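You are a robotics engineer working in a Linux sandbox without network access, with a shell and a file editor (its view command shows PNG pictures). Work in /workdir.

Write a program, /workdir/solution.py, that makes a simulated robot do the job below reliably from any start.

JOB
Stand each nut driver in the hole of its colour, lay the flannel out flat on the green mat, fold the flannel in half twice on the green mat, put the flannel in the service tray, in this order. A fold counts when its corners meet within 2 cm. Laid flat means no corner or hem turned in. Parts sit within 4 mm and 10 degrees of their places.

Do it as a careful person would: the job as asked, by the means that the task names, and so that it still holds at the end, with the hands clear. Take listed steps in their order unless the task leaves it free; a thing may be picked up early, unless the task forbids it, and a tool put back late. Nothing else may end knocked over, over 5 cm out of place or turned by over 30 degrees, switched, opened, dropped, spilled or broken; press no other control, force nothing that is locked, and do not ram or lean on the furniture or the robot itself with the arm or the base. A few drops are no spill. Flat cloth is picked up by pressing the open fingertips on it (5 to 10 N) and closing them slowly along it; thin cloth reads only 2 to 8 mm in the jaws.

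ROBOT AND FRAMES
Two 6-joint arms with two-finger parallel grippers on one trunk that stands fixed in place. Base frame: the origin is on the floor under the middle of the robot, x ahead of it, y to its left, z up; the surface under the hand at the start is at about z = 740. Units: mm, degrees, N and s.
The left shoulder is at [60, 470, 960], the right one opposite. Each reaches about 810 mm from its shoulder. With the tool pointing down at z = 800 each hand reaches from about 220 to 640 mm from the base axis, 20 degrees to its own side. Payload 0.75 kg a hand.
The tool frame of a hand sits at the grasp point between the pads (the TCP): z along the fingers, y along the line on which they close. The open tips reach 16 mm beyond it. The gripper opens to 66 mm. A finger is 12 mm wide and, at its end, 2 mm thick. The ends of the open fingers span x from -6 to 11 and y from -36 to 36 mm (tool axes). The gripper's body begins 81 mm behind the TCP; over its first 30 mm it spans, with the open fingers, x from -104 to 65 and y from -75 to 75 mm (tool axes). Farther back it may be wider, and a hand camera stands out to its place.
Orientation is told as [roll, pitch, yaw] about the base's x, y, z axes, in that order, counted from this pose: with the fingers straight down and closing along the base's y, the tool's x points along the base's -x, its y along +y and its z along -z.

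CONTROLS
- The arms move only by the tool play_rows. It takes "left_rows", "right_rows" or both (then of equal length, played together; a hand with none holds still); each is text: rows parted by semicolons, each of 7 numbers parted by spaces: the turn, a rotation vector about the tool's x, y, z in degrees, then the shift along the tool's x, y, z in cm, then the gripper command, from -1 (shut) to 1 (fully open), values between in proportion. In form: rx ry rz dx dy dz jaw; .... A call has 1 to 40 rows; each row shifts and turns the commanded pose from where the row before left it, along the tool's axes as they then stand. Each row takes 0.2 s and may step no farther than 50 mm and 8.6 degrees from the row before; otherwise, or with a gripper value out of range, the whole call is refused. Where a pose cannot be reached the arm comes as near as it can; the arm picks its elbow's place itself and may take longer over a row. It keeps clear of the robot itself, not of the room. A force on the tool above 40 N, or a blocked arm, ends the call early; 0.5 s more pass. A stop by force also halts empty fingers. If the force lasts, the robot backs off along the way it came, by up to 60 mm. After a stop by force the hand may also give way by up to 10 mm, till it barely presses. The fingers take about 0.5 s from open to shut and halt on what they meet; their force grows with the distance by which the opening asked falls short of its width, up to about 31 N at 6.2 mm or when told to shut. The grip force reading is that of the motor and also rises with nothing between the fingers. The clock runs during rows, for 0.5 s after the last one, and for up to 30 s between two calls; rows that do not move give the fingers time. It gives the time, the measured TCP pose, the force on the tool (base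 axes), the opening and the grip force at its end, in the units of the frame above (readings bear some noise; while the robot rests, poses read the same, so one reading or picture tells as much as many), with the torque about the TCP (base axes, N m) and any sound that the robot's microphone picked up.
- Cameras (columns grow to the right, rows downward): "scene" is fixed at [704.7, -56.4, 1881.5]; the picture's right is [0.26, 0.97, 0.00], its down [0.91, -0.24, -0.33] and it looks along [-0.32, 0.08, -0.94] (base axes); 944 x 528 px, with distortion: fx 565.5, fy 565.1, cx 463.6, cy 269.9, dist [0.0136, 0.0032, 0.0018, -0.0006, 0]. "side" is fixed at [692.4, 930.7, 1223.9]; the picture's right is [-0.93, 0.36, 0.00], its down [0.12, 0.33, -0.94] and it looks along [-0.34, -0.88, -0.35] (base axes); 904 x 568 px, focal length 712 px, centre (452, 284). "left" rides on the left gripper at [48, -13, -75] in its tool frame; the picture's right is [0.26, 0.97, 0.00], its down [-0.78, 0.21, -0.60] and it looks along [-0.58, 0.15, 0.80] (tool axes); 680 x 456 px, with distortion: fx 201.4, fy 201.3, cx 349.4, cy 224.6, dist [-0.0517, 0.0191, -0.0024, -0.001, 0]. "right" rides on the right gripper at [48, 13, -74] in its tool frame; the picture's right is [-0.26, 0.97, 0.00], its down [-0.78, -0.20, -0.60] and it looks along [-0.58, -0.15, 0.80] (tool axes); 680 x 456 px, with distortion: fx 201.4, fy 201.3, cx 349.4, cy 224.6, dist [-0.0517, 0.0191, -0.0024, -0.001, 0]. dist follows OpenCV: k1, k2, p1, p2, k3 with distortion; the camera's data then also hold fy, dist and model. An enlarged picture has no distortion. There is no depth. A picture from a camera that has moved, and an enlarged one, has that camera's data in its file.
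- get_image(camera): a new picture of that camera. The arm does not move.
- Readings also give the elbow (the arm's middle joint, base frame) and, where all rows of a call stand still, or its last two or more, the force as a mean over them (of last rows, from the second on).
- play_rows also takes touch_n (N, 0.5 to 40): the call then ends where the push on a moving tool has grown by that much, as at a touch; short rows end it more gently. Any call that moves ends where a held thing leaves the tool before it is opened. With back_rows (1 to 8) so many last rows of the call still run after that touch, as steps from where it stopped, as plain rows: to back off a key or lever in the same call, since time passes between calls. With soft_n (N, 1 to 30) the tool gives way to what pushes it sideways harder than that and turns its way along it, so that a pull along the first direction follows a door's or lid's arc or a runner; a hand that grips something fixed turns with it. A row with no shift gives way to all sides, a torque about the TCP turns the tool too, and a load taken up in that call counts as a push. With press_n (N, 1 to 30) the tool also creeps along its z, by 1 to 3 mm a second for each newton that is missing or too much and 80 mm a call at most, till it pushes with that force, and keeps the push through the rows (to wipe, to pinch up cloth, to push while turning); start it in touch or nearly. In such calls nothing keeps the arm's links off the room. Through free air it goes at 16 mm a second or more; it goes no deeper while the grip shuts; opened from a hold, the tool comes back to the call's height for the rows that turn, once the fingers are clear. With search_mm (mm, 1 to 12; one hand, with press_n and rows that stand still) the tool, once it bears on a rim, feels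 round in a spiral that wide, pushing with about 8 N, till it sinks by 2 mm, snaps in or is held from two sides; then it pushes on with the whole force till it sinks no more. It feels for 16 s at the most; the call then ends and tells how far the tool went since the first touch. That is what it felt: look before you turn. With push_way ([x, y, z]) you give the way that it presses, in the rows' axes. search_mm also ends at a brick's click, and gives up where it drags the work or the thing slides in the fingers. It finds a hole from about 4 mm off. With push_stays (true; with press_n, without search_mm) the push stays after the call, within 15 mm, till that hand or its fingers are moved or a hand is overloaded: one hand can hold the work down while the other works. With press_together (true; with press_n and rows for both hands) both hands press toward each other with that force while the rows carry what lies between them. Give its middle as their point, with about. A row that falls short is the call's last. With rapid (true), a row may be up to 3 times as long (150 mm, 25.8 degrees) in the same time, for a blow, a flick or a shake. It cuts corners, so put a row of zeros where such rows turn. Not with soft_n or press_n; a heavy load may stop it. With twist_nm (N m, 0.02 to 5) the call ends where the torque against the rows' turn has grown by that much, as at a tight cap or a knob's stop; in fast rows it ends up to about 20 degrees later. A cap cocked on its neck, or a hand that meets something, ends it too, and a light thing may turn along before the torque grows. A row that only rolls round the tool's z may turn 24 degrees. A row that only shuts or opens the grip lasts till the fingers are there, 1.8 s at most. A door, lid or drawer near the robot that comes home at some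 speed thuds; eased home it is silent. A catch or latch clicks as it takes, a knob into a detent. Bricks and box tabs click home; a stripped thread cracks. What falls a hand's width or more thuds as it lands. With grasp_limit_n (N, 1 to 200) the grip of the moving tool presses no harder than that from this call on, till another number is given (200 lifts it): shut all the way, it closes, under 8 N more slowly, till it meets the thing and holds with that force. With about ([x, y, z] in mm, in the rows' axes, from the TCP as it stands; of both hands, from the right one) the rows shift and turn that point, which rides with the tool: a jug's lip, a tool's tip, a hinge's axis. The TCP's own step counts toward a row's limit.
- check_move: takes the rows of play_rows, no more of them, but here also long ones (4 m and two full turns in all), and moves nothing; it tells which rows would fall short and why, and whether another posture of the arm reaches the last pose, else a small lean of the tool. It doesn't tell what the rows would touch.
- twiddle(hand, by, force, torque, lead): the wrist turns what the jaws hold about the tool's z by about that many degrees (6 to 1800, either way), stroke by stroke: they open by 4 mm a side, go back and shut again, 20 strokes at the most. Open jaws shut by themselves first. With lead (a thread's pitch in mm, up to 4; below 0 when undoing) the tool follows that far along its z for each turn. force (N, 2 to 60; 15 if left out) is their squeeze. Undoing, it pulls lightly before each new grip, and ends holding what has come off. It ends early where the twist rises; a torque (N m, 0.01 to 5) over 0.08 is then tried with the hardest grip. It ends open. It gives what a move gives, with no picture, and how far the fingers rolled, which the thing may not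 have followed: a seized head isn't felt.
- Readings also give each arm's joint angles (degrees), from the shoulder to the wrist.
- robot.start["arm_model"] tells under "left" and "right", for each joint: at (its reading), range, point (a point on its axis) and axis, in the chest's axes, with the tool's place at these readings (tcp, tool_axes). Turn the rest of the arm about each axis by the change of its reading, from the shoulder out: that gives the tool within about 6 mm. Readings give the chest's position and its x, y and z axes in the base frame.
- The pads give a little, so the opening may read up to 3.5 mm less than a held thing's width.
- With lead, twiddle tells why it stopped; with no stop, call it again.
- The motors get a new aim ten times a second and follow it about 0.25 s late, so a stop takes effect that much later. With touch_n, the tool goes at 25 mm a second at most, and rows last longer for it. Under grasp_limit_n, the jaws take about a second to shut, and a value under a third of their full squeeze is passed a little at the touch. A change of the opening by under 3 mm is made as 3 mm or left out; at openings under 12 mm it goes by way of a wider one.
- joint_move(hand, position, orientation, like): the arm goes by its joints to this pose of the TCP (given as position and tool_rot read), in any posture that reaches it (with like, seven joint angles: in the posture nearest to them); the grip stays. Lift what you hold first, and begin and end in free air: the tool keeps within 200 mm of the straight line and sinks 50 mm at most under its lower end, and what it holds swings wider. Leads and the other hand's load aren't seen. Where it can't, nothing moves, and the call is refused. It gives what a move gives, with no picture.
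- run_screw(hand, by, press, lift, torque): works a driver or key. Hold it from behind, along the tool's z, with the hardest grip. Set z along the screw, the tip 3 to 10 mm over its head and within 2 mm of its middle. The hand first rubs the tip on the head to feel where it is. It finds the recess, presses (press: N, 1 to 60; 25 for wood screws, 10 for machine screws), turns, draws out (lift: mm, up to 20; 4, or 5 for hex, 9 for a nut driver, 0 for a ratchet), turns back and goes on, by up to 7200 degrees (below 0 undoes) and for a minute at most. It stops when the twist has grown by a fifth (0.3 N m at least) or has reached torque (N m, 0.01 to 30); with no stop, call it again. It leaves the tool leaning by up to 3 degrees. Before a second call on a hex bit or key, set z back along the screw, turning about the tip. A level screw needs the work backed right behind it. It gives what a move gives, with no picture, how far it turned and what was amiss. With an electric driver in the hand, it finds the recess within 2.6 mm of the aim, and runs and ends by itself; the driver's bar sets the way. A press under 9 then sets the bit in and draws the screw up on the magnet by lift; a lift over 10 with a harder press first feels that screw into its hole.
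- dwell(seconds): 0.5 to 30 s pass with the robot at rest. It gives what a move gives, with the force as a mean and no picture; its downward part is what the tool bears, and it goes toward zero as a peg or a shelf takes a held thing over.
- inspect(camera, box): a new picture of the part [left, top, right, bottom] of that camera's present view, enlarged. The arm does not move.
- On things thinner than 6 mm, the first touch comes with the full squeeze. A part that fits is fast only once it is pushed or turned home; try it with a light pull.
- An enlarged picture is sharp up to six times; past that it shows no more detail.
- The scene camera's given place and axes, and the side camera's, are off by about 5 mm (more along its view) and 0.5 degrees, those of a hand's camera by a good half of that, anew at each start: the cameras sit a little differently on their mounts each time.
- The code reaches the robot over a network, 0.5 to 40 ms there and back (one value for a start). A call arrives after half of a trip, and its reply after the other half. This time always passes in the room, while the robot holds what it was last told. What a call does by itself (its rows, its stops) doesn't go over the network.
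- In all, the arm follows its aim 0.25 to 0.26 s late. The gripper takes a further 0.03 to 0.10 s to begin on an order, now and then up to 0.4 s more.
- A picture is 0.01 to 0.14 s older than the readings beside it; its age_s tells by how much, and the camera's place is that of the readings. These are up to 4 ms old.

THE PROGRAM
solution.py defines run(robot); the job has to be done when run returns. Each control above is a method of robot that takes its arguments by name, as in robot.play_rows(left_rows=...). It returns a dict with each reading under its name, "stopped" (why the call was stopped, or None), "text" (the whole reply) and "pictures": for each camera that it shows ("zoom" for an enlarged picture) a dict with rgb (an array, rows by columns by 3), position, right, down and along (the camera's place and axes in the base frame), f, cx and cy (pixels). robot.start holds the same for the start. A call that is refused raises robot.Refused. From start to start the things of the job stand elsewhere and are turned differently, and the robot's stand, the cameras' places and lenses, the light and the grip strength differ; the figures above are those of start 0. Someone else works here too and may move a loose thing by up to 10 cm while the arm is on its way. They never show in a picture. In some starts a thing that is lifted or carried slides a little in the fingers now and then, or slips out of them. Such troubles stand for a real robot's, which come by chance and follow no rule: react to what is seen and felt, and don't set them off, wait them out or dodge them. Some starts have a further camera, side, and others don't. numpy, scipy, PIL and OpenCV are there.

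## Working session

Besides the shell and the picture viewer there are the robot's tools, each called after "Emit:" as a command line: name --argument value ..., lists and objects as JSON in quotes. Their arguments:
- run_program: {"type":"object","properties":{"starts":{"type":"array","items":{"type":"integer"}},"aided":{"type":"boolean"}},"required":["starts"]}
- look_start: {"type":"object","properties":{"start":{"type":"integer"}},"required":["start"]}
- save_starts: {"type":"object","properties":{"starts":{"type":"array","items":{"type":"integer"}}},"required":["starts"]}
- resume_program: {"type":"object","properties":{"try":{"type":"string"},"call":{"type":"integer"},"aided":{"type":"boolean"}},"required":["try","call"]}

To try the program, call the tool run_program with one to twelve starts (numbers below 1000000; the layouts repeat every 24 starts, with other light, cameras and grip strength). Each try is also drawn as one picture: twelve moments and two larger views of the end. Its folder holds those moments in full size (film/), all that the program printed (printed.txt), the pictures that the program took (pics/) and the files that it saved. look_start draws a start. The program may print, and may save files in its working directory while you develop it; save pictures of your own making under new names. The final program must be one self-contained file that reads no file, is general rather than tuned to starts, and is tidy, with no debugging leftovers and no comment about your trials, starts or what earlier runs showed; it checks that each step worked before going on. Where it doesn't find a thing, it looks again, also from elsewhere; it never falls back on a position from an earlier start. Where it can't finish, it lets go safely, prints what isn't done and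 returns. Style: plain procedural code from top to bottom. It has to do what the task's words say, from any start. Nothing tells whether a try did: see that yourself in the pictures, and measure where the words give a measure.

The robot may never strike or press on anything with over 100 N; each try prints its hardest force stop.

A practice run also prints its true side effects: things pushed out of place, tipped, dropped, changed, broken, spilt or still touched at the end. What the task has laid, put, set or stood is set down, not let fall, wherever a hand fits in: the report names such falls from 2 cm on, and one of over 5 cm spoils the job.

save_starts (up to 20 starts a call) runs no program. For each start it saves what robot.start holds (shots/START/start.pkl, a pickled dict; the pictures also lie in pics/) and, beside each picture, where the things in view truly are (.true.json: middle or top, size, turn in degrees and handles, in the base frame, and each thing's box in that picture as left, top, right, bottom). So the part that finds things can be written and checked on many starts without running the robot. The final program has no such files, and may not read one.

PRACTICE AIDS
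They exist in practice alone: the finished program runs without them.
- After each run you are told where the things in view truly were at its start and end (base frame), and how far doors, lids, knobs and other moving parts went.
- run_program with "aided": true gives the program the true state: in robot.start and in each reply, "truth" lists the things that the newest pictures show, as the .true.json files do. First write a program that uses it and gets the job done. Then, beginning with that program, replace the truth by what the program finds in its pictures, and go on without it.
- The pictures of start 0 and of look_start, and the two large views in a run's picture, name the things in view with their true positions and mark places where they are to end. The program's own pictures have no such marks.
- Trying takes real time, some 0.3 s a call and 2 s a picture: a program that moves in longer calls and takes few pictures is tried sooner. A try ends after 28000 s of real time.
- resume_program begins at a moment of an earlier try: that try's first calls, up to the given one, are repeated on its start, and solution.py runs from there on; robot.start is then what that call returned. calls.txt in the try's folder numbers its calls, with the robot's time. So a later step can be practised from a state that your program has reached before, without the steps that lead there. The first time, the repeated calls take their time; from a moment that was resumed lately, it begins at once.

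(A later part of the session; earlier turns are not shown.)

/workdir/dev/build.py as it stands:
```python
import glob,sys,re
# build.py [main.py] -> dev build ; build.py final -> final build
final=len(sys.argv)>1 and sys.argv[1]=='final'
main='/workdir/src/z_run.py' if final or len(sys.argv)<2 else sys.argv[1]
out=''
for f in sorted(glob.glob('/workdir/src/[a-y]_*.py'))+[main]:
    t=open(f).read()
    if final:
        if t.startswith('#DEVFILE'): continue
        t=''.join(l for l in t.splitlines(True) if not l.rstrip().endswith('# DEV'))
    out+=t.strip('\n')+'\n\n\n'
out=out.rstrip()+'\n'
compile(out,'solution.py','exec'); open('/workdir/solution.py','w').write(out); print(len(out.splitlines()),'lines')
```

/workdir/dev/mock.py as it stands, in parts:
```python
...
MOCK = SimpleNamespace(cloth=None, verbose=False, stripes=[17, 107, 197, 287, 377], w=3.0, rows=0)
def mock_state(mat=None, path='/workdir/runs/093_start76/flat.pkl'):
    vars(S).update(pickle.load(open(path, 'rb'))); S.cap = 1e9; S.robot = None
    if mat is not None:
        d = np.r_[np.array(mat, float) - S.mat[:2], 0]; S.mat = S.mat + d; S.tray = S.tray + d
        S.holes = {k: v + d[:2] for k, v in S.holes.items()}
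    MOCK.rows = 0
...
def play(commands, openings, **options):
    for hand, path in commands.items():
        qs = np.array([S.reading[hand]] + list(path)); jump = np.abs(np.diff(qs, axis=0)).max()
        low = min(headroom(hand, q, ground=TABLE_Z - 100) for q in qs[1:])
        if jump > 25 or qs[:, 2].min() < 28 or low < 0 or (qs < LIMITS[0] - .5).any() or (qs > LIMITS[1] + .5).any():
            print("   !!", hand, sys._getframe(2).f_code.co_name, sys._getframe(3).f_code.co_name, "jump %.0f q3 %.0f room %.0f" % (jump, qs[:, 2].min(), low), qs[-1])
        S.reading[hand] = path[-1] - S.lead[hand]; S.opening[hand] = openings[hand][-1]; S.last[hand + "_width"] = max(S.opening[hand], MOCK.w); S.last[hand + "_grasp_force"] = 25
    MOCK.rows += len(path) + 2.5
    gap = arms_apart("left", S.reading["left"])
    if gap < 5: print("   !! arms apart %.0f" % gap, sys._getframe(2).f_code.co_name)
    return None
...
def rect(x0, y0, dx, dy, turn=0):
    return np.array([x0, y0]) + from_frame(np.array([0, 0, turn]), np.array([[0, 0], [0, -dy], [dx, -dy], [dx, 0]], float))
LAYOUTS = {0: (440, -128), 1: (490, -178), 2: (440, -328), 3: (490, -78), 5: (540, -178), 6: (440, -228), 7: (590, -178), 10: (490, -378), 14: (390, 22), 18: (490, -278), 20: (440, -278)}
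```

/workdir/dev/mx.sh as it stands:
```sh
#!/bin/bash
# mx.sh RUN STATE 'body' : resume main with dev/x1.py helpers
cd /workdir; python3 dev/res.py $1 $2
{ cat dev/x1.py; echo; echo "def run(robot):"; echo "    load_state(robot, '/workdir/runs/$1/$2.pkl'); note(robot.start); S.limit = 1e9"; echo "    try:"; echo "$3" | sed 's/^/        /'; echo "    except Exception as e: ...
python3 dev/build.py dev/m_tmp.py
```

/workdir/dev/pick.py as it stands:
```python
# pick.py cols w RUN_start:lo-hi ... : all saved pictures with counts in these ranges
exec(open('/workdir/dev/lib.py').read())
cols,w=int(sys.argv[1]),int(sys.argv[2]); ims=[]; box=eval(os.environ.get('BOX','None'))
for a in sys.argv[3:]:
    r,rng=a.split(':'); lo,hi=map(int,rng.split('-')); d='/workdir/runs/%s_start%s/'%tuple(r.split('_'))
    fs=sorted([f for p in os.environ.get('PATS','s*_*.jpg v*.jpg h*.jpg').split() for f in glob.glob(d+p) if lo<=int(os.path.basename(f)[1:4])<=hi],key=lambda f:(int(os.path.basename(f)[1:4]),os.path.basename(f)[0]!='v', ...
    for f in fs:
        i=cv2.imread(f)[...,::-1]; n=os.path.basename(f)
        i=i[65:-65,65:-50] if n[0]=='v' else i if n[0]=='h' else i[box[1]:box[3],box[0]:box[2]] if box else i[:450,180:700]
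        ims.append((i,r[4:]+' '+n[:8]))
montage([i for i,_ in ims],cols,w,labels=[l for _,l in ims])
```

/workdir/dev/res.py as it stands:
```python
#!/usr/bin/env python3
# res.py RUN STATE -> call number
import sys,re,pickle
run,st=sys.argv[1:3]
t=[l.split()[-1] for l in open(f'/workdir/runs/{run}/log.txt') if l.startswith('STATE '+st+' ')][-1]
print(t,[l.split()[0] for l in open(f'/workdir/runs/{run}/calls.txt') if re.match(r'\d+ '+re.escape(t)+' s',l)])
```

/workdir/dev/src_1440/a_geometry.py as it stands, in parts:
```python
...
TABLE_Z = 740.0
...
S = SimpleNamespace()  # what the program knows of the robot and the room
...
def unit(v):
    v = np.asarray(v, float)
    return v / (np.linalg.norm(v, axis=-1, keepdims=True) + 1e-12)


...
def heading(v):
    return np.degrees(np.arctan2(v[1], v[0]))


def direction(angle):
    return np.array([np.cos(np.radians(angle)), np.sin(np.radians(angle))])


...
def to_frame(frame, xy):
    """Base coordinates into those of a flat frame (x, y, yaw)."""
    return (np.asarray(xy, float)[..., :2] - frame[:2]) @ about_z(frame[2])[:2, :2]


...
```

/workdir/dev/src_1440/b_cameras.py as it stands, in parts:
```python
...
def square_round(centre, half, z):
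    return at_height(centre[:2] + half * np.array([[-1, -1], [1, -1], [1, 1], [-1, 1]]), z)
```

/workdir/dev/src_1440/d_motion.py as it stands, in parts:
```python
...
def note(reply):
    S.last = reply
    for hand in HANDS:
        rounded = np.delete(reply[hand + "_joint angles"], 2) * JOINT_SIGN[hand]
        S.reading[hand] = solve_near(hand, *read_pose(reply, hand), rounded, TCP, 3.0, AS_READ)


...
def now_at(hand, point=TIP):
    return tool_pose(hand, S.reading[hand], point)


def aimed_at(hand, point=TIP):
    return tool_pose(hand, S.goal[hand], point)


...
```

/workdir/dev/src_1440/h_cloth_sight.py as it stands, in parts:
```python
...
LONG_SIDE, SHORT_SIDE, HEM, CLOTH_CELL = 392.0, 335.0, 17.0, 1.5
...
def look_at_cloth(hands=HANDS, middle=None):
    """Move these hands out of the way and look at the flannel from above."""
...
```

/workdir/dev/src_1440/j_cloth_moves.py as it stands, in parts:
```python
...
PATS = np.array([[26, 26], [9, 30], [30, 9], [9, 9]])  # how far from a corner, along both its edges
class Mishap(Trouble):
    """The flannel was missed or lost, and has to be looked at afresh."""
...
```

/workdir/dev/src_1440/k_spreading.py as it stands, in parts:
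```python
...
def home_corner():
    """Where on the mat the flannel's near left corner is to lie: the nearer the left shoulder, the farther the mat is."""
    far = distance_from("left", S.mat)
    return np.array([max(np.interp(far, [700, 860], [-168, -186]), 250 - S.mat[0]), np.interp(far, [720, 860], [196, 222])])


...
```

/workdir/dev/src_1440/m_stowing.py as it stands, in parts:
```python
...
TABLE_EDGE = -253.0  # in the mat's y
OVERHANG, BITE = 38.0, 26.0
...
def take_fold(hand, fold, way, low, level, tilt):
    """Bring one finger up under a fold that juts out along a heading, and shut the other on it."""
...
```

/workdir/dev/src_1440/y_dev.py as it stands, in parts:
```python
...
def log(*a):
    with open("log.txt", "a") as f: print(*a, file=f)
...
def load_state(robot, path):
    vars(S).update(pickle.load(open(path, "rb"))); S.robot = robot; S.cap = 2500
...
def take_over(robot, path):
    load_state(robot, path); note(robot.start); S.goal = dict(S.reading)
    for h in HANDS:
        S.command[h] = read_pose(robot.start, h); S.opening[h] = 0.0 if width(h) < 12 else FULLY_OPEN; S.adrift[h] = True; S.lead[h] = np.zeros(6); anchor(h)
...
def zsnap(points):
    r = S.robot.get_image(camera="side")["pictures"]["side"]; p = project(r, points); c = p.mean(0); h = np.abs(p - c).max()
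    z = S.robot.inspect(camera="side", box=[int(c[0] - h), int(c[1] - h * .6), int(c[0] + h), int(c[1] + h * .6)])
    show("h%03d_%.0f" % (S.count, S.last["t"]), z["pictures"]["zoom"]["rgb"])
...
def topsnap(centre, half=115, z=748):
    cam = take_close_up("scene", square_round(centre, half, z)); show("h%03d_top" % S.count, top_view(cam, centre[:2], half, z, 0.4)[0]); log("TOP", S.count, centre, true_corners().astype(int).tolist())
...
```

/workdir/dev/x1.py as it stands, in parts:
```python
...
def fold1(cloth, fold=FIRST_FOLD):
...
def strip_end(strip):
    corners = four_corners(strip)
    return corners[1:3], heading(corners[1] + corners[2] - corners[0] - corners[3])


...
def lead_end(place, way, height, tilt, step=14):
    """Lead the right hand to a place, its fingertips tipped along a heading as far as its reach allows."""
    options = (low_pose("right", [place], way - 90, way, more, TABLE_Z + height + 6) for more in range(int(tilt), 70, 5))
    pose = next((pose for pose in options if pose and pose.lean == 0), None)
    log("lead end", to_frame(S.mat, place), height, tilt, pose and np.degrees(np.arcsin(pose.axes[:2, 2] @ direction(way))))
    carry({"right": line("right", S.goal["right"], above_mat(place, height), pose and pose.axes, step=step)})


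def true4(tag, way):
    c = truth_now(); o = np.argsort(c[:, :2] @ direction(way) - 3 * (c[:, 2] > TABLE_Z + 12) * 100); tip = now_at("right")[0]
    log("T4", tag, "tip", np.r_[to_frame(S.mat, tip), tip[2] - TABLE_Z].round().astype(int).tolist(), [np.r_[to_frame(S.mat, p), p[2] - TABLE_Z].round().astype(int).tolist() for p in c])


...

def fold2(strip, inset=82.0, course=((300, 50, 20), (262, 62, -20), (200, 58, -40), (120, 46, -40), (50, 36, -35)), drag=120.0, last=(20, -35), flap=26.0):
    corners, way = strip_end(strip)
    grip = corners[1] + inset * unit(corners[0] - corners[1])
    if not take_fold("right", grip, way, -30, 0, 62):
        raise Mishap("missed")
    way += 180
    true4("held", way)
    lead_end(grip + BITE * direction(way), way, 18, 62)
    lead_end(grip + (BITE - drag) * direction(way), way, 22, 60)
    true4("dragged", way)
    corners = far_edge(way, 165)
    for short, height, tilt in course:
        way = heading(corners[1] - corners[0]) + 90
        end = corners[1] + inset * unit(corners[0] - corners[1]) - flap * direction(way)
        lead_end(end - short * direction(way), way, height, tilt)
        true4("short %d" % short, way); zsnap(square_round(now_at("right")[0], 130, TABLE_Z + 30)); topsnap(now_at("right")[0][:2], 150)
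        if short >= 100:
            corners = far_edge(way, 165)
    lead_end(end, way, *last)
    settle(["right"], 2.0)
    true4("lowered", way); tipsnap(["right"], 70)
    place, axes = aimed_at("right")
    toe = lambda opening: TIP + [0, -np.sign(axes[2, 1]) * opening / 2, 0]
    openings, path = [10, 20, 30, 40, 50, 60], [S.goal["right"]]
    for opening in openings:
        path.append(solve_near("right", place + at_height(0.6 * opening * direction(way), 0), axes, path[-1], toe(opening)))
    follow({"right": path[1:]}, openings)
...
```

```bash
cd /workdir; sed -i 's/(qs < LIMITS\[0\] - .5).any() or (qs > LIMITS\[1\] + .5).any()/(qs < JOINT_LOW + .2).any() or (qs > JOINT_HIGH - .2).any()/' dev/mock.py
cat > dev/t60.py <<'EOF'
exec(open('/workdir/dev/mock.py').read())
exec(open('/workdir/dev/x1.py').read()); true4 = lambda *a: None
real_far = far_edge
for lay in map(int, sys.argv[1:]):
    print("layout", lay); mock_state(LAYOUTS[lay]); MOCK.verbose = len(sys.argv) == 2
    h = home_corner(); MOCK.cloth = rect(h[0], h[1], 335, 392)
    cloth = look_at_cloth()
    MOCK.cloth = rect(-195, h[1], 165, 392)
    try:
        strip = fold1(cloth)
        x = max(-105, 325 - S.mat[0]) - 82
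        MOCK.cloth = rect(x, 101, 165, 392); strip = look_at_cloth()
        MOCK.cloth = rect(x, -19, 165, 300)
        fold2(strip)
    except Trouble as e: print("TROUBLE", e)
    print("rows s", MOCK.rows / 5)
EOF
time python3 dev/t60.py 5 2>&1 | cut -c1-170 | tail -60
```

```text
layout 5
MOVED 2290.5
GRIP [('left', -91, 2, array([363.9,  13.3]), array([385.9,  12.9, 744. ]), 3.0), ('right', 88, 2, array([ 359.6, -332.8]), array([ 381.6, -333.2,  744. ]), 3.0)]
HELD sweep [(3.0, 25), (3.0, 25)]
lead edge left [360.8  10.4] 83.39999999999999 0 [  0.   0. -10.]
lead edge right [ 358.  -335.7] 83.39999999999999 0 [  0.   0. -10.]
lead edge left [335.8   7.9] 139.0 0 [  0.   0. -10.]
lead edge right [ 334.3 -338.2] 139.0 0 [  0.   0. -10.]
beyond -0.8897423545586953 139.0
lead edge left [340.7   8. ] 143.0 0 [  0.   0. -10.]
lead edge right [ 337.5 -338.1] 143.0 0 [  0.   0. -10.]
lead edge left [385.7   7.6] 110 0 [  0.   0. -10.]
lead edge right [ 382.5 -338.5] 110 0 [  0.   0. -10.]
lead edge left [433.7   7.1] 66 12 [-1.7 -2.1 -9.6]
lead edge right [ 430.5 -339. ] 66 0 [-1.7  0.  -9.8]
lead edge left [465.7   6.8] 30 32 [-2.9 -5.3 -8. ]
lead edge right [ 462.5 -339.3] 30 0 [-3.4  0.  -9.4]
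lead edge left [475.7   6.7] 19 40 [-2.7 -6.4 -7.2]
lead edge right [ 472.5 -339.4] 19 0 [-3.4  0.  -9.4]
comb [('left', 12), ('right', 0)]
   !! left travel park jump 7 q3 21 room 152 [  1.9 -32.2 128.3  -1.5  82.6   5.5]
   !! left pat_down fold1 jump 18 q3 28 room 34 [-43.9  55.4  41.9  -1.8  66.8   7.3]
   !! left travel park jump 7 q3 27 room 158 [  1.9 -32.2 128.3  -1.5  82.6   5.5]
FOLDED? [394.1 165.1 392.3 163.8] None share 0.497
HELD fold 3.0 25
lead end [-103.5 -264.8] 18 62 62.0
lead end [-104.  -384.8] 22 60 59.999999999999986
lead end [-105.8 -344.6] 50 20 20.000000000000004
lead end [-105.3 -306.6] 62 -20 -20.000000000000004
lead end [-104.6 -244.6] 58 -40 -39.99999999999999
lead end [-103.7 -164.6] 46 -40 -39.99999999999999
lead end [-102.9  -94.6] 36 -35 -35.00000000000001
lead end [-102.4  -44.6] 20 -35 -35.00000000000001
rows s 114.5
real	0m2.098s
user	0m2.039s
sys	0m0.203s
```

```bash
cd /workdir; python3 - <<'EOF'
s=open('dev/x1.py').read()
s=s.replace("course=((300, 50, 20), (262, 62, -20), (200, 58, -40), (120, 46, -40), (50, 36, -35)), drag=120.0,","course=((325, 40, 30), (290, 62, -10), (230, 62, -35), (140, 50, -40), (50, 38, -35)),")
s=s.replace('''    lead_end(grip + BITE * direction(way), way, 18, 62)
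    lead_end(grip + (BITE - drag) * direction(way), way, 22, 60)
    true4("dragged", way)
''','')
open('dev/x1.py','w').write(s)
s=open('dev/t60.py').read()
s=s.replace("        MOCK.cloth = rect(x, -19, 165, 300)\n","")
open('dev/t60.py','w').write(s)
EOF
python3 dev/t60.py 5 2>&1 | cut -c1-170 | tail -9; bash dev/mx.sh 053_start5 flat 'cloth = look_at_cloth(); strip = fold1(cloth); save_state("fold1"); strip = to_edge(strip); save_state("edge"); fold2(strip); save_state("fold2")'; grep "^12[4-7] " runs/053_start5/calls.txt
```

```text
HELD fold 3.0 25
lead end [-108.  -250.4] 40 30 30.000000000000004
lead end [-107.5 -215.4] 62 -10 -9.999999999999998
lead end [-106.5 -155.4] 62 -35 -35.00000000000001
lead end [-105.   -65.4] 50 -40 -39.99999999999999
lead end [-103.5   24.6] 38 -35 -35.00000000000001
lead end [-102.7   74.6] 20 -35 -20.0
   !! right travel park jump 9 q3 20 room 221 [ -1.2 -32.1 128.8   1.9  80.8  -0. ]
rows s 111.9
204.7 ['125', '126']
2625 lines
124 200.6 s play_rows
125 204.7 s play_rows
126 204.7 s inspect
127 209.7 s play_rows
```

Emit:
resume_program --try "runs/053_start5" --call 126 --aided true

```text
start 5: the program ran to its end; ended at 363 s after 126 calls; force stops 2, the hardest at 44 N; side effects: none; picture: runs/094_start5/film.png
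truly, at the start (base frame, mm): service tray middle [513.0, 232.0, 769.0], turned -90.0 degrees; red nut driver middle [494.0, 163.0, 756.0], turned -90.0 degrees; orange nut driver middle [493.0, 347.0, 756.0], turned -90.0 degrees; yellow nut driver middle [493.0, 117.0, 756.0], turned -90.0 degrees; green nut driver middle [493.0, 255.0, 756.0], turned -90.0 degrees; blue nut driver middle [494.0, 301.0, 756.0], turned -90.0 degrees; black nut driver middle [493.0, 209.0, 756.0], turned -90.0 degrees; flannel middle [542.0, -197.0, 764.0], its own corners [[618.0, -202.0, 741.0], [539.0, -300.0, 741.0], [455.0, -277.0, 743.0], [613.0, -91.0, 741.0]], 19% lying open; green mat top [540.0, -178.0, 740.0], turned -90.0 degrees; service tray top [492.0, 232.0, 746.0], turned -90.0 degrees
truly, at the end (base frame, mm): service tray middle [513.0, 232.0, 769.0], turned -90.0 degrees; red nut driver middle [494.0, 163.0, 756.0], turned -90.0 degrees; orange nut driver middle [493.0, 347.0, 756.0], turned -90.0 degrees; yellow nut driver middle [493.0, 117.0, 756.0], turned -90.0 degrees; green nut driver middle [493.0, 255.0, 756.0], turned -90.0 degrees; blue nut driver middle [494.0, 301.0, 756.0], turned -90.0 degrees; black nut driver middle [493.0, 209.0, 756.0], turned -90.0 degrees; flannel middle [435.0, -358.0, 723.0], its own corners [[500.0, -174.0, 741.0], [492.0, -455.0, 620.0], [481.0, -486.0, 629.0], [526.0, -199.0, 741.0]], 39% lying open; green mat top [540.0, -178.0, 740.0], turned -90.0 degrees; service tray top [492.0, 232.0, 746.0], turned -90.0 degrees; folded blue work t-shirt middle [564.0, 571.0, 769.0], turned -89.0 degrees; folded blue work t-shirt middle [581.0, 576.0, 749.0], turned -91.0 degrees
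EXC Mishap('missed')
```

```bash
cd /workdir; grep -a "^GAPS\|^T4\|^TIPS\|^HELD\|^comb\|^strip\|^slide\|^FOLDED\|^beyond\|TEXT\|^STATE" runs/094_start5/log.txt | cut -c1-200; PATS='h*.jpg v*.jpg' python3 dev/pick.py 6 320 094_5:0-999
```

```text
HELD sweep [(2.2, 31), (2.2, 31)]
TIPS [0 6 0] [ 0 -3 25] [2.2, 2.2]
beyond 42.122174524618465 139.0
beyond 4.127287723719 181.12217452461846
GAPS1 lowered [-37, -35, 19] [-24, 11, 42] 3d 54
GAPS1 released [-39, -29, 3] [-2, -5, 17] 3d 49
comb [('left', 16), ('right', 0)]
GAPS1 combing [16, -33, 0] [17, -5, 0] 3d 37
TIPS [37  6 -3] [ 23 -15  -3] [65.7, 66.0]
GAPS1 combed [27, -26, 2] [18, -3, 0] 3d 38
GAPS1 patted [25, -25, 0] [20, -3, 0] 3d 35
FOLDED? [400.9 172.3 371.7 166.5] [171.9 165.8] share 0.514
STATE fold1 t 290.2
strip end [[-164.9 -179.1]
GAPS1 slid [25, -25, 0] [20, -3, 0] 3d 35
slide [ -27.  -117.3] -0.8632491570540992 ('right', array([ 456.2, -153.6]), 0)
strip end [[-174.6 -292.7]
GAPS1 slid [26, -25, 0] [-15, -7, 7] 3d 36
slide [ -7.5 -18. ] -2.1145554721129542 ('right', array([ 435.1, -352.4]), 0)
strip end [[-186.2 -262.6]
GAPS1 slid [27, -24, 0] [-19, 1, 1] 3d 36
slide [  2.4 -33.7] -1.4434653044164065 ('right', array([ 426.2, -320.7]), 0)
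strip end [[-187.8 -263.3]
GAPS1 slid [26, -25, 0] [-21, 8, 5] 3d 36
slide [  3.2 -34.6] -0.3941336854757935 ('right', array([ 427.5, -318.9]), 0)
STATE edge t 352.3
TIPS [  44    1 -113] [66.0]
      TEXT right joints allow a turn about the tool's z of: [240.0, -100.0] stops so far: 1, the hardest at 40 N stopped in row 5 (right hand): the force on the tool passed its limit at 40 N (the read
TIPS [  40    7 -113] [66.0]
      TEXT right joints allow a turn about the tool's z of: [240.0, -100.0] stops so far: 2, the hardest at 44 N stopped in row 3 (right hand): the force on the tool passed its limit at 44 N (the read
HELD fold 59.7 0.0
GAPS2 held [220, -48, 139] [246, -22, 139] [25, 16, 21] 3d 283 xy 247
TIPS [  38   18 -110] [59.7]
```

View /workdir/dev/v.jpg

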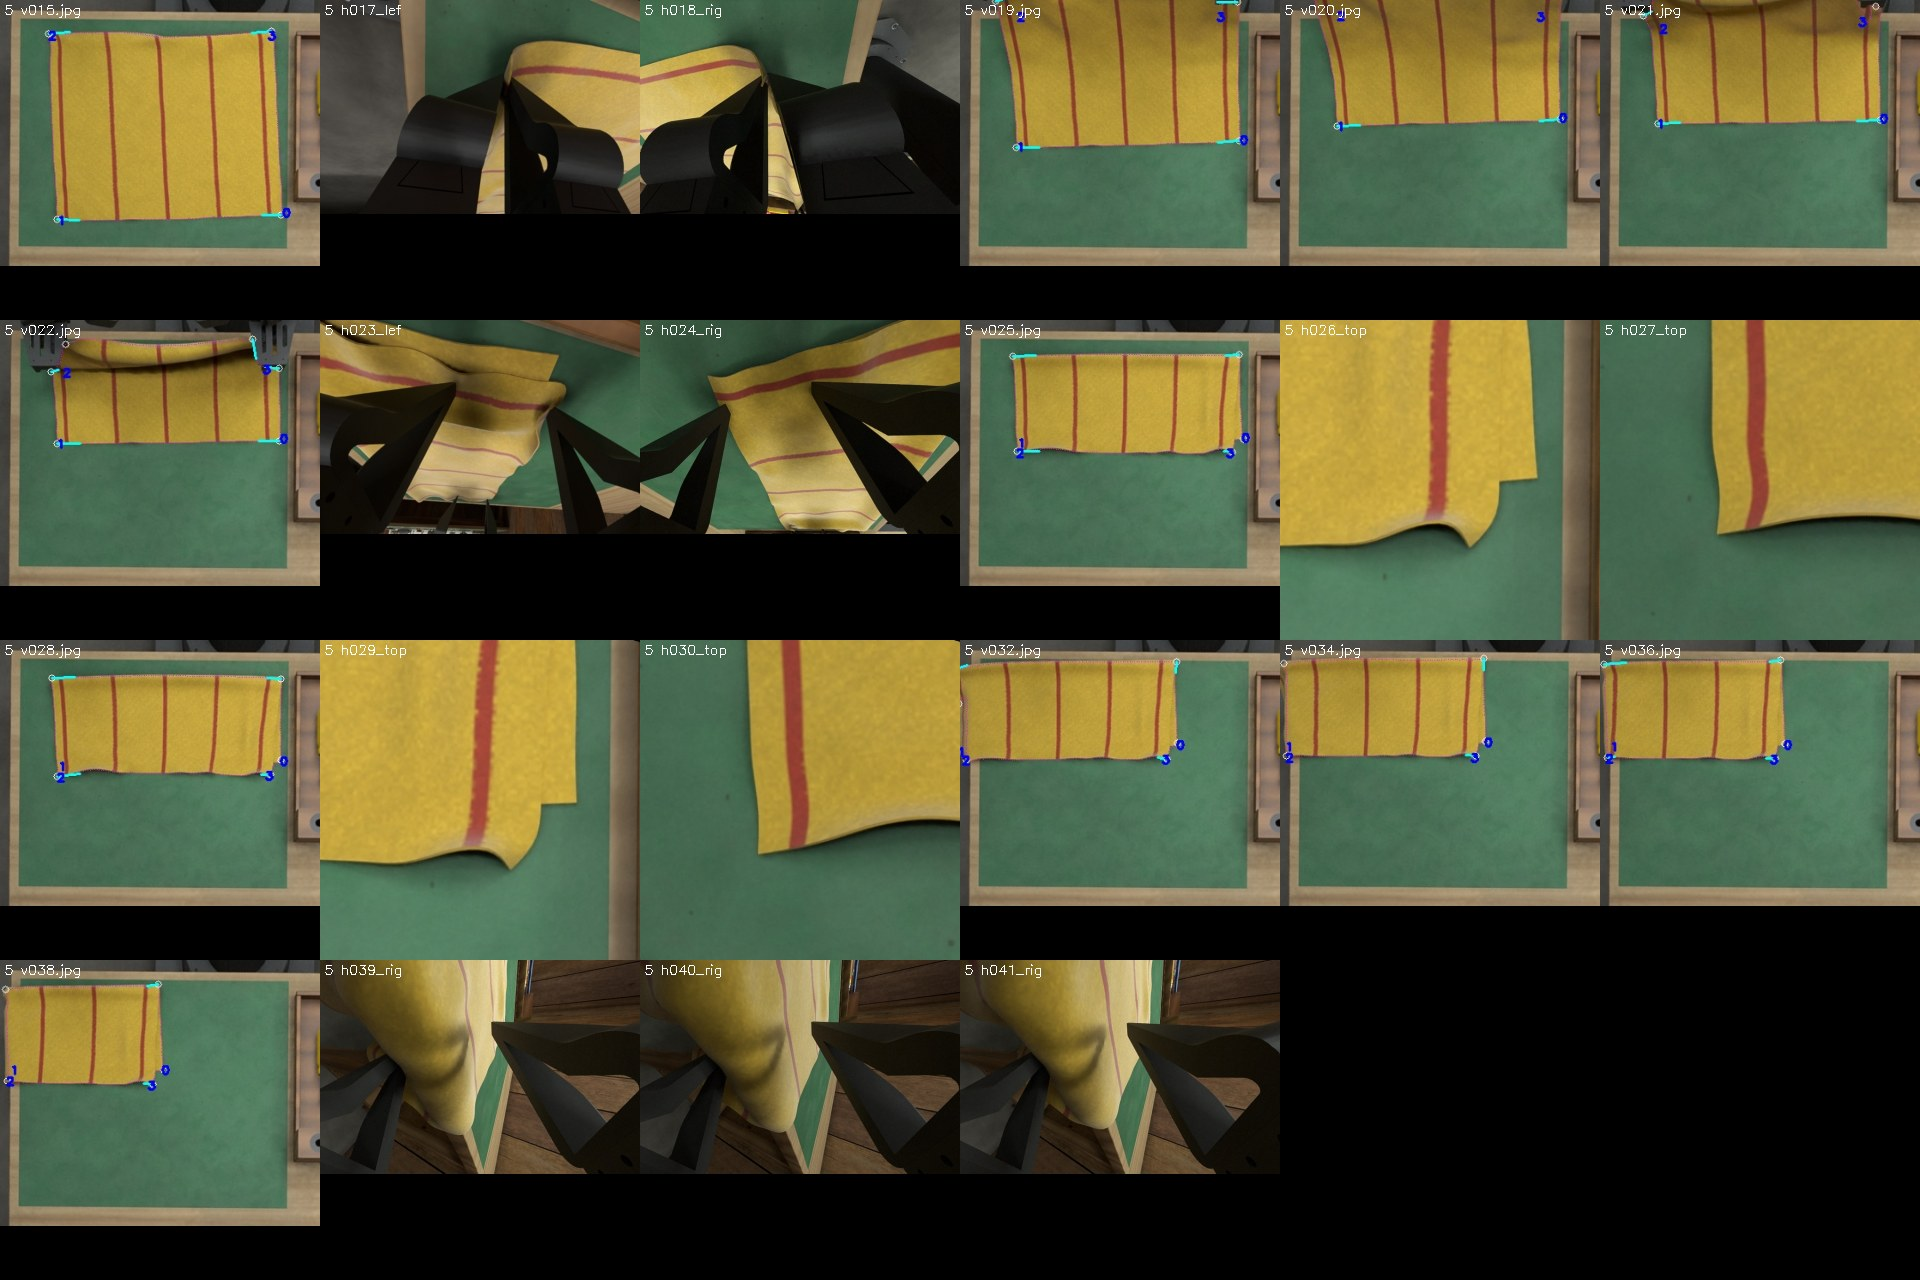

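```bash
cd /workdir; grep -a "^TRUTH\|^TOP" runs/094_start5/log.txt | cut -c1-120; grep -a -A12 "^comb" runs/094_start5/log.txt | cut -c1-260; PATS='h*top.jpg' python3 dev/pick.py 8 240 093_72:0-999 093_73:0-999 093_76:0-999 093_77:0-999 093_78:0-999 093_86:0-999 093_90:0-999
```

```text
TRUTH [[679, 49, 741], [692, -344, 741], [369, -361, 753], [369, 24, 741]] {'top_z': 756.0, 'lies_open': 0.96}
TRUTH [[552, 44, 741], [564, -345, 741], [335, -345, 904], [335, 4, 878]] {'top_z': 904.0, 'lies_open': 0.72}
TRUTH [[513, 43, 741], [527, -345, 741], [334, -346, 945], [335, 4, 918]] {'top_z': 945.0, 'lies_open': 0.59}
TRUTH [[514, 44, 741], [523, -345, 741], [357, -341, 909], [344, 7, 886]] {'top_z': 909.0, 'lies_open': 0.54}
TRUTH [[514, 44, 741], [523, -345, 741], [398, -335, 875], [392, 14, 852]] {'top_z': 875.0, 'lies_open': 0.51}
TRUTH [[512, 47, 741], [521, -344, 741], [539, -347, 741], [539, 21, 743]] {'top_z': 757.0, 'lies_open': 0.51}
TOP 26 [515.9   5.7] [[512, 47, 741], [521, -344, 741], [539, -347, 741], [539, 21, 743]]
TOP 27 [ 517.8 -334.1] [[512, 47, 741], [521, -344, 741], [539, -347, 741], [539, 21, 743]]
TRUTH [[519, 44, 741], [527, -343, 741], [547, -346, 741], [544, 19, 741]] {'top_z': 757.0, 'lies_open': 0.52}
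TOP 29 [520.2   3. ] [[519, 44, 741], [527, -343, 741], [547, -346, 741], [544, 19, 741]]
TOP 30 [ 525.7 -333.3] [[519, 44, 741], [527, -343, 741], [547, -346, 741], [544, 19, 741]]
TRUTH [[490, -67, 741], [502, -449, 717], [517, -442, 710], [516, -92, 741]] {'top_z': 757.0, 'lies_open': 0.51}
TRUTH [[485, -87, 741], [493, -435, 691], [512, -436, 690], [512, -111, 741]] {'top_z': 757.0, 'lies_open': 0.47}
TRUTH [[490, -123, 741], [493, -427, 657], [514, -435, 652], [516, -148, 741]] {'top_z': 757.0, 'lies_open': 0.43}
TRUTH [[499, -162, 741], [499, -426, 618], [519, -434, 609], [526, -186, 741]] {'top_z': 757.0, 'lies_open': 0.38}
comb [('left', 16), ('right', 0)]
[ 365  241.8] n6  | l [455.9  11.6 774.9] e[-3.  -1.3 -5.1] q[-46  55  55 -10  59  50] F[ 12 -11  -3] w0.0 g25 | r [ 461.2 -329.5  776.6] e[-2.  -1.6 -3.4] q[ 20  29 103   1  44 -73] F[ 8  2 -4] w0.0 g25 
[ 365  242.5] n1  | l [458.8  13.6 779.1] e[-0.2  0.8 -0.9] q[-46  54  55 -10  59  50] F[  8 -10  -4] w0.0 g25 | r [ 462.7 -329.1  778.6] e[-0.6 -1.2 -1.4] q[ 20  29 103   1  45 -73] F[ 1 -1 -5] w0.0 g25 
[ 367  244.1] n5  | l [458.1  12.5 746.2] e[-0.8 -0.4 -0.8] q[-46  57  55 -10  56  50] F[-3  3  3] w0.0 g25 | r [ 463.3 -328.7  746.6] e[ 0.1 -0.8 -0.4] q[ 20  33 104   0  40 -73] F[1 0 3] w0.0 g25 
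[ 375  246.8] n11 {'press_n': 3.0} | l [488.8   7.3 744.5] e[-3.1 -6.  -4.2] q[-44  64  43 -10  61  52] F[-12  11   6] w65.7 g1 | r [ 497.1 -327.7  744.8] e[ 0.9 -0.2 -3.9] q[ 19  37  95   1  43 -74] F[-8 -2  7] w66.0 g0 
GAPS1 combing [16, -33, 0] [17, -5, 0] 3d 37
   pic c023_leftz
   pic c024_rightz
TIPS [37  6 -3] [ 23 -15  -3] [65.7, 66.0]
[ 384  248.2] n4  | l [491.2  14.8 771.2] e[  2.5   7.5 -11.3] q[-43  61  43 -10  65  51] F[ 1  0 -5] w65.5 g0 | r [ 495.7 -329.1  776.1] e[-1.5 -1.3 -6.7] q[ 19  33  95   1  48 -74] F[ 0  1 -5] w66.0 g0 
[ 384  248.9] n0 {'joints': 1} | l [491.6  15.8 771.4] e[  2.8   8.5 -11.1] q[-43  61  43 -10  65  51] F[-2  1 -4] w65.5 g0 
[ 385  249.6] n0 {'joints': 1} | r [ 495.7 -329.9  776.6] e[-1.5 -2.2 -6.2] q[ 18  33  95   1  48 -75] F[ 0  0 -3] w66.0 g0 
GAPS1 combed [27, -26, 2] [18, -3, 0] 3d 38
```

View /workdir/dev/v.jpg

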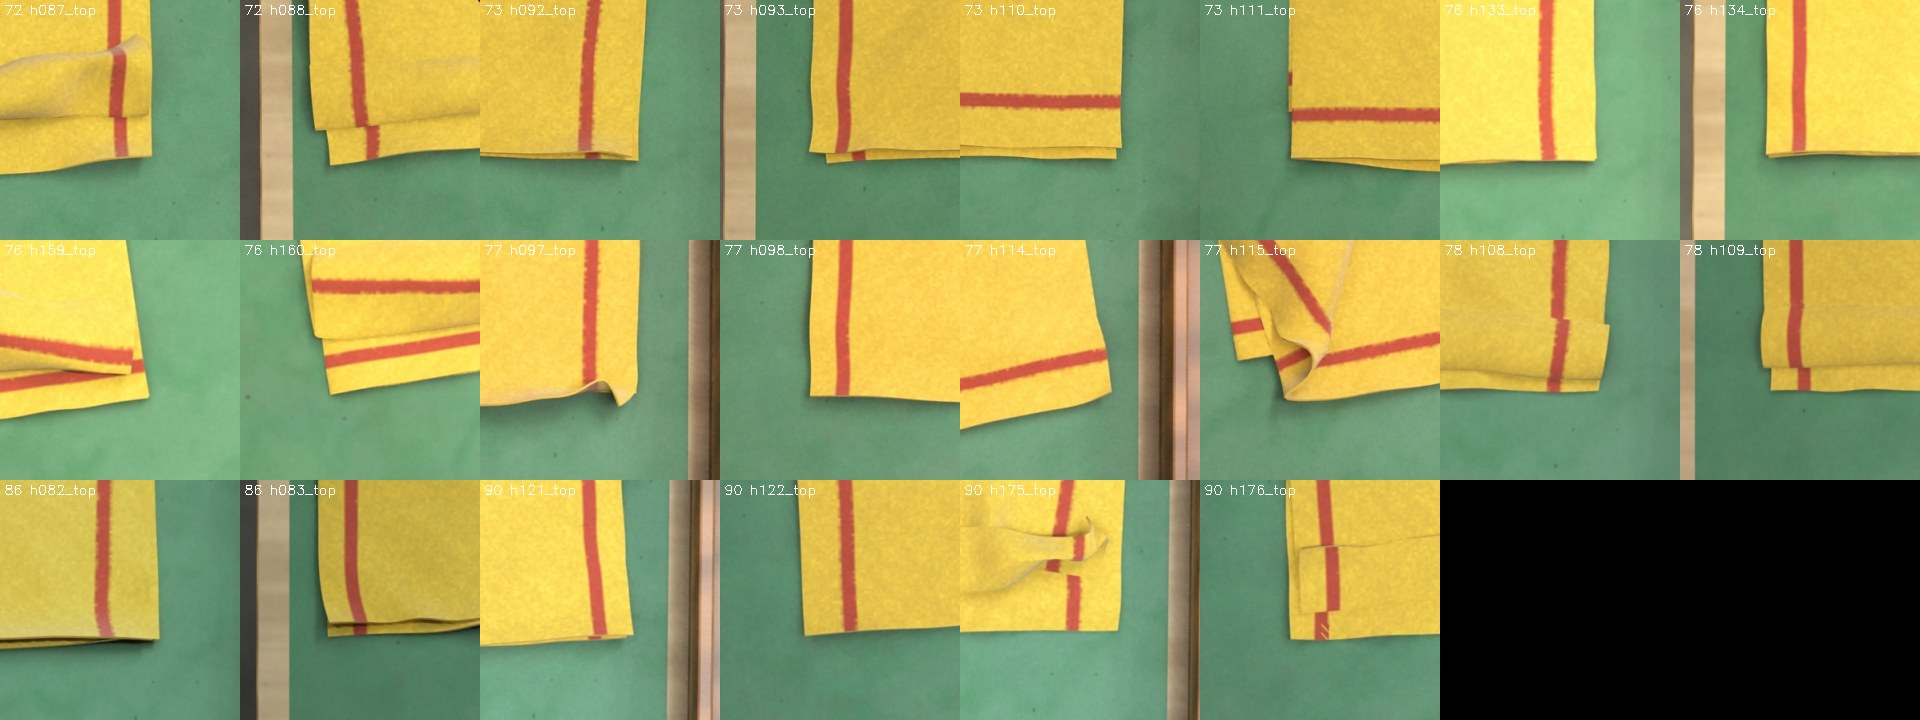

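```bash
cd /workdir; grep -a -n -A14 "^slide \[ -27" runs/094_start5/log.txt | cut -c1-150; head -3 runs/094_start5/calls.txt; awk '$2>300 && $2<322' runs/094_start5/calls.txt
```

```text
110:slide [ -27.  -117.3] -0.8632491570540992 ('right', array([ 456.2, -153.6]), 0)
111-[ 435  294.3] n16  | r [ 455.2 -152.3  783.7] e[-1.   1.3 -1.3] q[38 43 75  2 61  6] F[1 1 2] w66.0 g0 
112-[ 436  295.0] n1  | r [ 455.4 -153.8  782.3] e[-0.9 -0.3 -2.7] q[38 43 75  2 61  6] F[ 2  2 -2] w66.0 g0 
113-[ 436  295.7] n1  | r [ 455.2 -154.9  782.4] e[-1.  -1.3 -2.6] q[38 43 75  2 61  6] F[ 1  1 -3] w66.0 g0 
114-[ 437  296.4] n1  | r [ 456.  -154.5  782.4] e[-0.3 -1.  -2.6] q[38 43 75  2 61  6] F[ 4  4 -5] w66.0 g0 
115-[ 437  297.1] n1  | r [ 456.1 -154.5  782.7] e[-0.2 -0.9 -2.3] q[38 43 75  2 61  6] F[ 5  5 -4] w66.0 g0 
116-   pic c031_scenez
117-[ 440  299.0] n6  | r [ 456.2 -155.1  743.6] e[-0.1 -1.6 -0.4] q[38 47 76  2 56  6] F[-1  0  2] w66.0 g0 
118-[ 451  303.3] n19 {'press_n': 3.0} | r [ 436.5 -264.3  742.5] e[ 8.6 12.5 -1.5] q[ 28  34 102   2  40  -4] F[4 6 8] w65.8 g0 
119-[ 455  305.0] n6  | r [ 429.2 -277.9  789.2] e[ -7.4 -13.6 -13.3] q[ 27  27 104   2  46  -6] F[ 2  0 -5] w66.0 g0 
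120-[ 456  306.3] n4  | r [ 427.9 -278.5  900. ] e[ -8.6 -14.2 -15. ] q[27 15 98  2 64 -5] F[ 1  2 -4] w66.0 g0 
121-[ 457  307.1] n0 {'joints': 1} | r [ 427.3 -279.2  900.3] e[ -9.3 -14.9 -14.7] q[27 15 98  2 64 -5] F[ 0  0 -3] w66.0 g0 
122-[ 458  309.8] n11  | r [ 250.  -471.2  995.3] e[-0.  -1.2  5.3] q[  0 -32 129   2  81  -3] F[5 1 2] w66.0 g0 
123-   pic c032_scenez
124-TRUTH [[490, -67, 741], [502, -449, 717], [517, -442, 710], [516, -92, 741]] {'top_z': 757.0, 'lies_open': 0.51}
1 0.8 s joint_move
2 1.5 s joint_move
3 4.5 s play_rows
199 303.3 s play_rows
200 305.0 s play_rows
201 306.3 s play_rows
202 307.1 s joint_move
203 309.8 s play_rows
204 309.8 s inspect
205 309.9 s get_image
206 312.6 s play_rows
207 313.3 s play_rows
208 313.3 s inspect
209 315.1 s play_rows
210 317.1 s play_rows
211 318.8 s play_rows
212 320.1 s play_rows
213 320.8 s joint_move
```

```bash
cd /workdir; python3 - <<'EOF'
s=open('dev/x1.py').read()
s=s.replace('''    return corners[1:3], heading(corners[1] + corners[2] - corners[0] - corners[3])''','''    way = heading(corners[1] + corners[2] - corners[0] - corners[3])
    near = corners[0] + LONG_SIDE * direction(way)
    return np.array([near, near + 167 * direction(way + 90)]), way''')
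s=s.replace("    if not take_fold(\"right\", grip, way, -30, 0, 62):","    log('END', to_frame(S.mat, corners), way)\n    grip = grip + max(0, to_frame(S.mat, grip)[1] - BITE * direction(way - S.mat[2])[1] - TABLE_EDGE + 6) * direction(way)\n    if not take_fold(\"right\", grip, way, -42, 0, 62):")
open('dev/x1.py','w').write(s)
s=open('dev/mx.sh').read()
open('dev/mt.sh','w').write(s.replace("load_state(robot, '/workdir/runs/$1/$2.pkl'); note(robot.start)","take_over(robot, '/workdir/runs/$1/$2.pkl')").replace("python3 dev/res.py $1 $2",""))
EOF
bash dev/mt.sh 094_start5 fold1 'strip = look_at_cloth(); fold2(strip, 45.0); save_state("fold2")'
```

```text
2629 lines
```

Emit:
resume_program --try "runs/094_start5" --call 205 --aided true

```text
start 5: the program ran to its end; ended at 343 s after 63 calls; force stops 0; side effects: none; picture: runs/095_start5/film.png
truly, at the start (base frame, mm): service tray middle [513.0, 232.0, 769.0], turned -90.0 degrees; red nut driver middle [494.0, 163.0, 756.0], turned -90.0 degrees; orange nut driver middle [493.0, 347.0, 756.0], turned -90.0 degrees; yellow nut driver middle [493.0, 117.0, 756.0], turned -90.0 degrees; green nut driver middle [493.0, 255.0, 756.0], turned -90.0 degrees; blue nut driver middle [494.0, 301.0, 756.0], turned -90.0 degrees; black nut driver middle [493.0, 209.0, 756.0], turned -90.0 degrees; flannel middle [542.0, -197.0, 764.0], its own corners [[618.0, -202.0, 741.0], [539.0, -300.0, 741.0], [455.0, -277.0, 743.0], [613.0, -91.0, 741.0]], 19% lying open; green mat top [540.0, -178.0, 740.0], turned -90.0 degrees; service tray top [492.0, 232.0, 746.0], turned -90.0 degrees
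truly, at the end (base frame, mm): service tray middle [513.0, 232.0, 769.0], turned -90.0 degrees; red nut driver middle [494.0, 163.0, 756.0], turned -90.0 degrees; orange nut driver middle [493.0, 347.0, 756.0], turned -90.0 degrees; yellow nut driver middle [493.0, 117.0, 756.0], turned -90.0 degrees; green nut driver middle [493.0, 255.0, 756.0], turned -90.0 degrees; blue nut driver middle [494.0, 301.0, 756.0], turned -90.0 degrees; black nut driver middle [493.0, 209.0, 756.0], turned -90.0 degrees; flannel middle [427.0, -227.0, 746.0], its own corners [[494.0, -73.0, 741.0], [482.0, -213.0, 750.0], [500.0, -200.0, 755.0], [519.0, -98.0, 741.0]], 35% lying open; green mat top [540.0, -178.0, 740.0], turned -90.0 degrees; service tray top [492.0, 232.0, 746.0], turned -90.0 degrees; folded blue work t-shirt middle [564.0, 571.0, 769.0], turned -89.0 degrees; folded blue work t-shirt middle [581.0, 576.0, 749.0], turned -91.0 degrees
```

```bash
cd /workdir; grep -a "^GAPS\|^T4\|^TIPS\|^HELD\|^END\|^lead end\|TEXT\|^STATE" runs/095_start5/log.txt | cut -c1-200; PATS='h*.jpg' python3 dev/pick.py 6 320 095_5:0-999
```

```text
END [[-181.5 -286.8]
TIPS [ 27 -21  -6] [66.0]
TIPS [ 25 -28 -22] [66.0]
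HELD fold 2.4 31.9
GAPS2 held [-390, -1, 13] [-400, -18, 7] [-26, -25, 0] 3d 400 xy 400
TIPS [ 24 -16   8] [2.4]
T4 held tip [-59, -258, 6] [[-49, 116, 1], [-34, -274, 14], [-17, -283, 8], [-23, 91, 1]]
lead end [ -98.  -255.8] 40 30 29.999999999999996
T4 short 325 tip [-95, -256, 39] [[-46, 111, 1], [-72, -267, 58], [-60, -282, 56], [-20, 86, 1]]
lead end [-101.5 -224.5] 62 -10 -10.0
T4 short 290 tip [-101, -223, 61] [[-45, 110, 1], [-77, -219, 84], [-68, -233, 91], [-19, 84, 1]]
lead end [ -99.2 -165.4] 62 -35 -35.000000000000014
T4 short 230 tip [-99, -164, 61] [[-45, 110, 1], [-75, -151, 82], [-58, -156, 90], [-19, 84, 1]]
lead end [-87.5 -76.3] 50 -40 -39.999999999999986
T4 short 140 tip [-87, -75, 47] [[-45, 110, 1], [-64, -60, 67], [-44, -51, 68], [-19, 84, 1]]
lead end [ -86.4 -110.7] 38 -35 -35.0
T4 short 50 tip [-85, -111, 34] [[-45, 110, 1], [-60, -99, 55], [-42, -100, 62], [-19, 84, 1]]
lead end [-78.1 -61.4] 20 -35 -35.0
T4 lowered tip [-78, -60, 20] [[-45, 110, 1], [-55, -48, 41], [-36, -50, 48], [-20, 85, 1]]
TIPS [23 12 21] [2.4]
T4 released tip [-284, -288, 251] [[-45, 110, 1], [-56, -31, 10], [-38, -17, 15], [-20, 85, 1]]
GAPS2 released [-140, -12, 9] [-124, -28, 14] [-20, -29, 0] 3d 141 xy 141
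STATE fold2 t 342.4
```

View /workdir/dev/v.jpg

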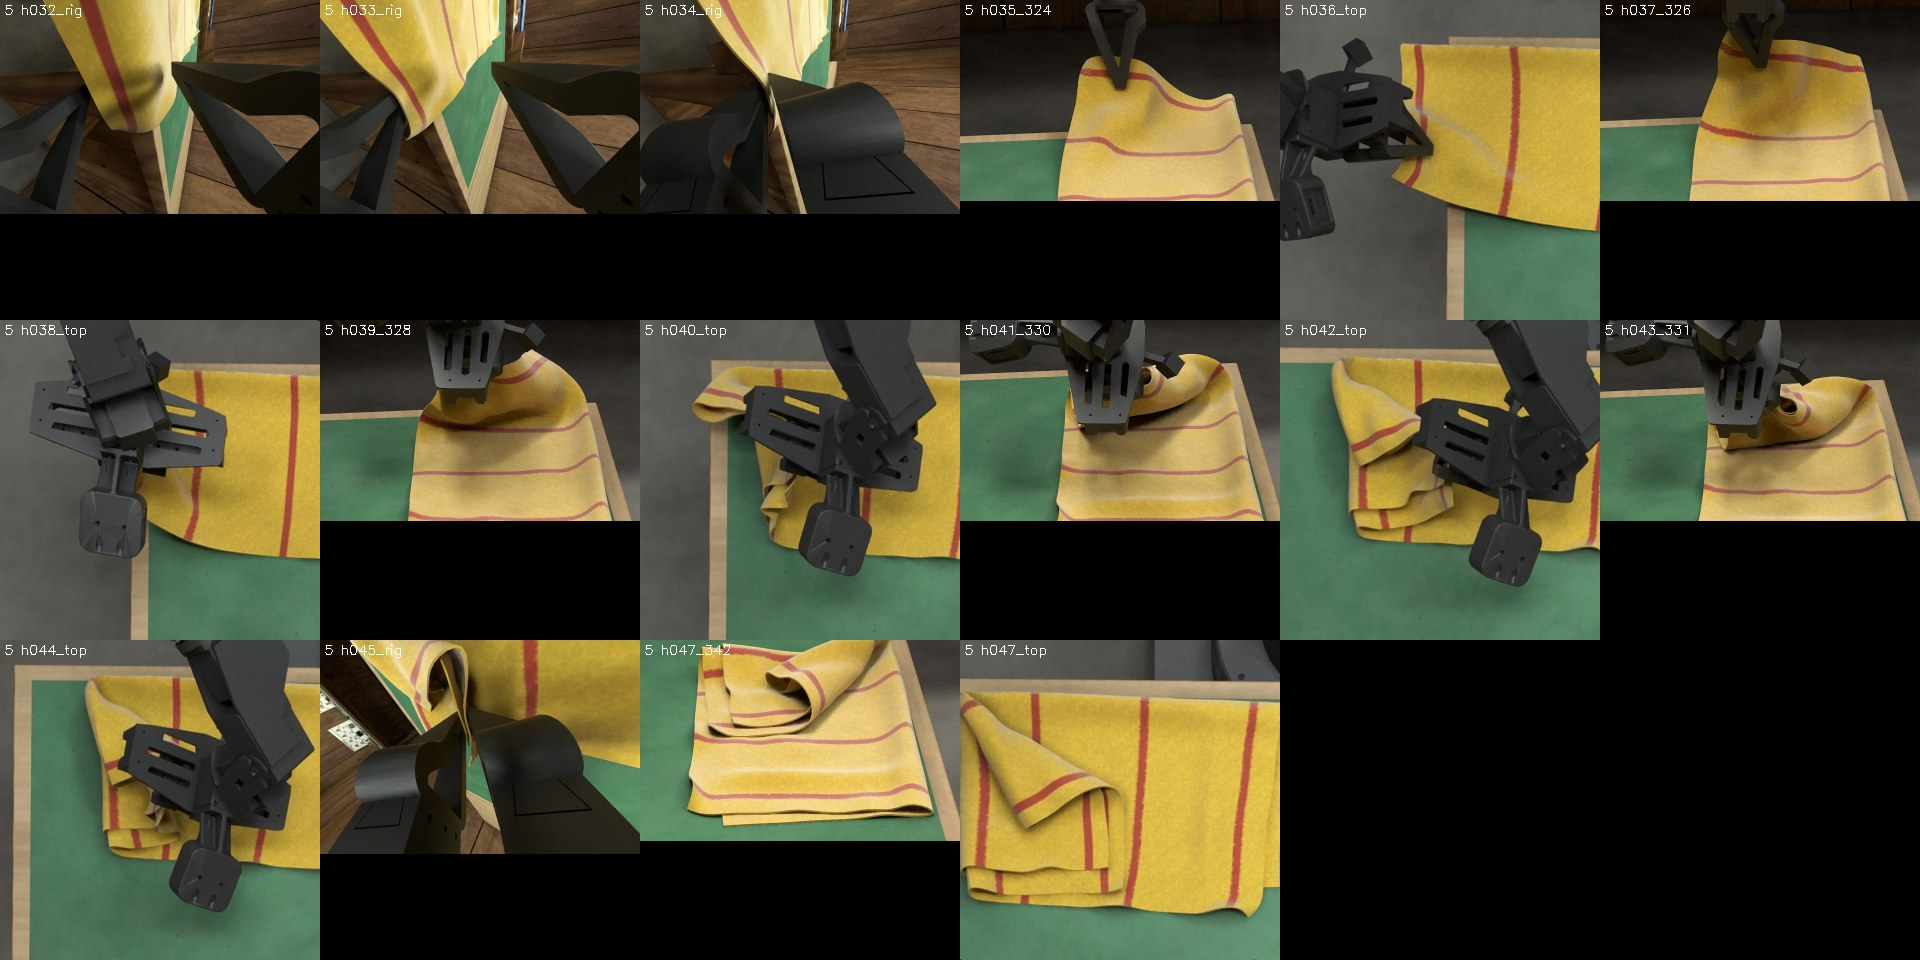

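```bash
cd /workdir; python3 - <<'EOF'
s=open('dev/x1.py').read()
a=s.index("def fold2"); b=s.index("    lead_end(end, way, *last)")
s=s[:a]+'''def fold2(strip, inset=82.0, course=((0.04, 40, 30), (0.15, 62, -10), (0.32, 62, -35), (0.6, 50, -40), (0.85, 38, -35)), last=(20, -35), flap=26.0, pics=True):
    corners, way = strip_end(strip)
    grip = corners[0] + inset * unit(corners[1] - corners[0])
    end = grip - (LONG_SIDE - flap) * direction(way)
    log('END', to_frame(S.mat, corners).tolist(), way)
    grip = grip + max(0, to_frame(S.mat, grip)[1] - BITE * direction(way - S.mat[2])[1] - TABLE_EDGE + 6) * direction(way)
    if not take_fold("right", grip, way, -42, 0, 62):
        raise Mishap("missed")
    way += 180
    true4("held", way)
    start = aimed_at("right")[0][:2]
    for share, height, tilt in course:
        lead_end(start + share * (end - start), way, height, tilt)
        true4("share %.2f" % share, way)
        if pics: zsnap(square_round(now_at("right")[0], 130, TABLE_Z + 30)); topsnap(now_at("right")[0][:2], 150)
'''+s[b:]
open('dev/x1.py','w').write(s)
EOF
bash dev/mt.sh 094_start5 fold1 'strip = look_at_cloth(); fold2(strip, 75.0); save_state("fold2")'; cat > dev/x.sh <<'EOF'
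#!/bin/bash
cd /workdir; d=$(ls -d runs/[0-9]* | tail -1); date; grep -a "^GAPS\|^T4\|^TIPS\|^HELD\|^END\|TEXT\|Error\|short$" $d/log.txt | cut -c1-200; r=$(basename $d); PATS="${PATS:-h*.jpg}" python3 dev/pick.py ${1:-6} ${2:-320} ${r/start/}:0-999
EOF
```

```text
2627 lines
```

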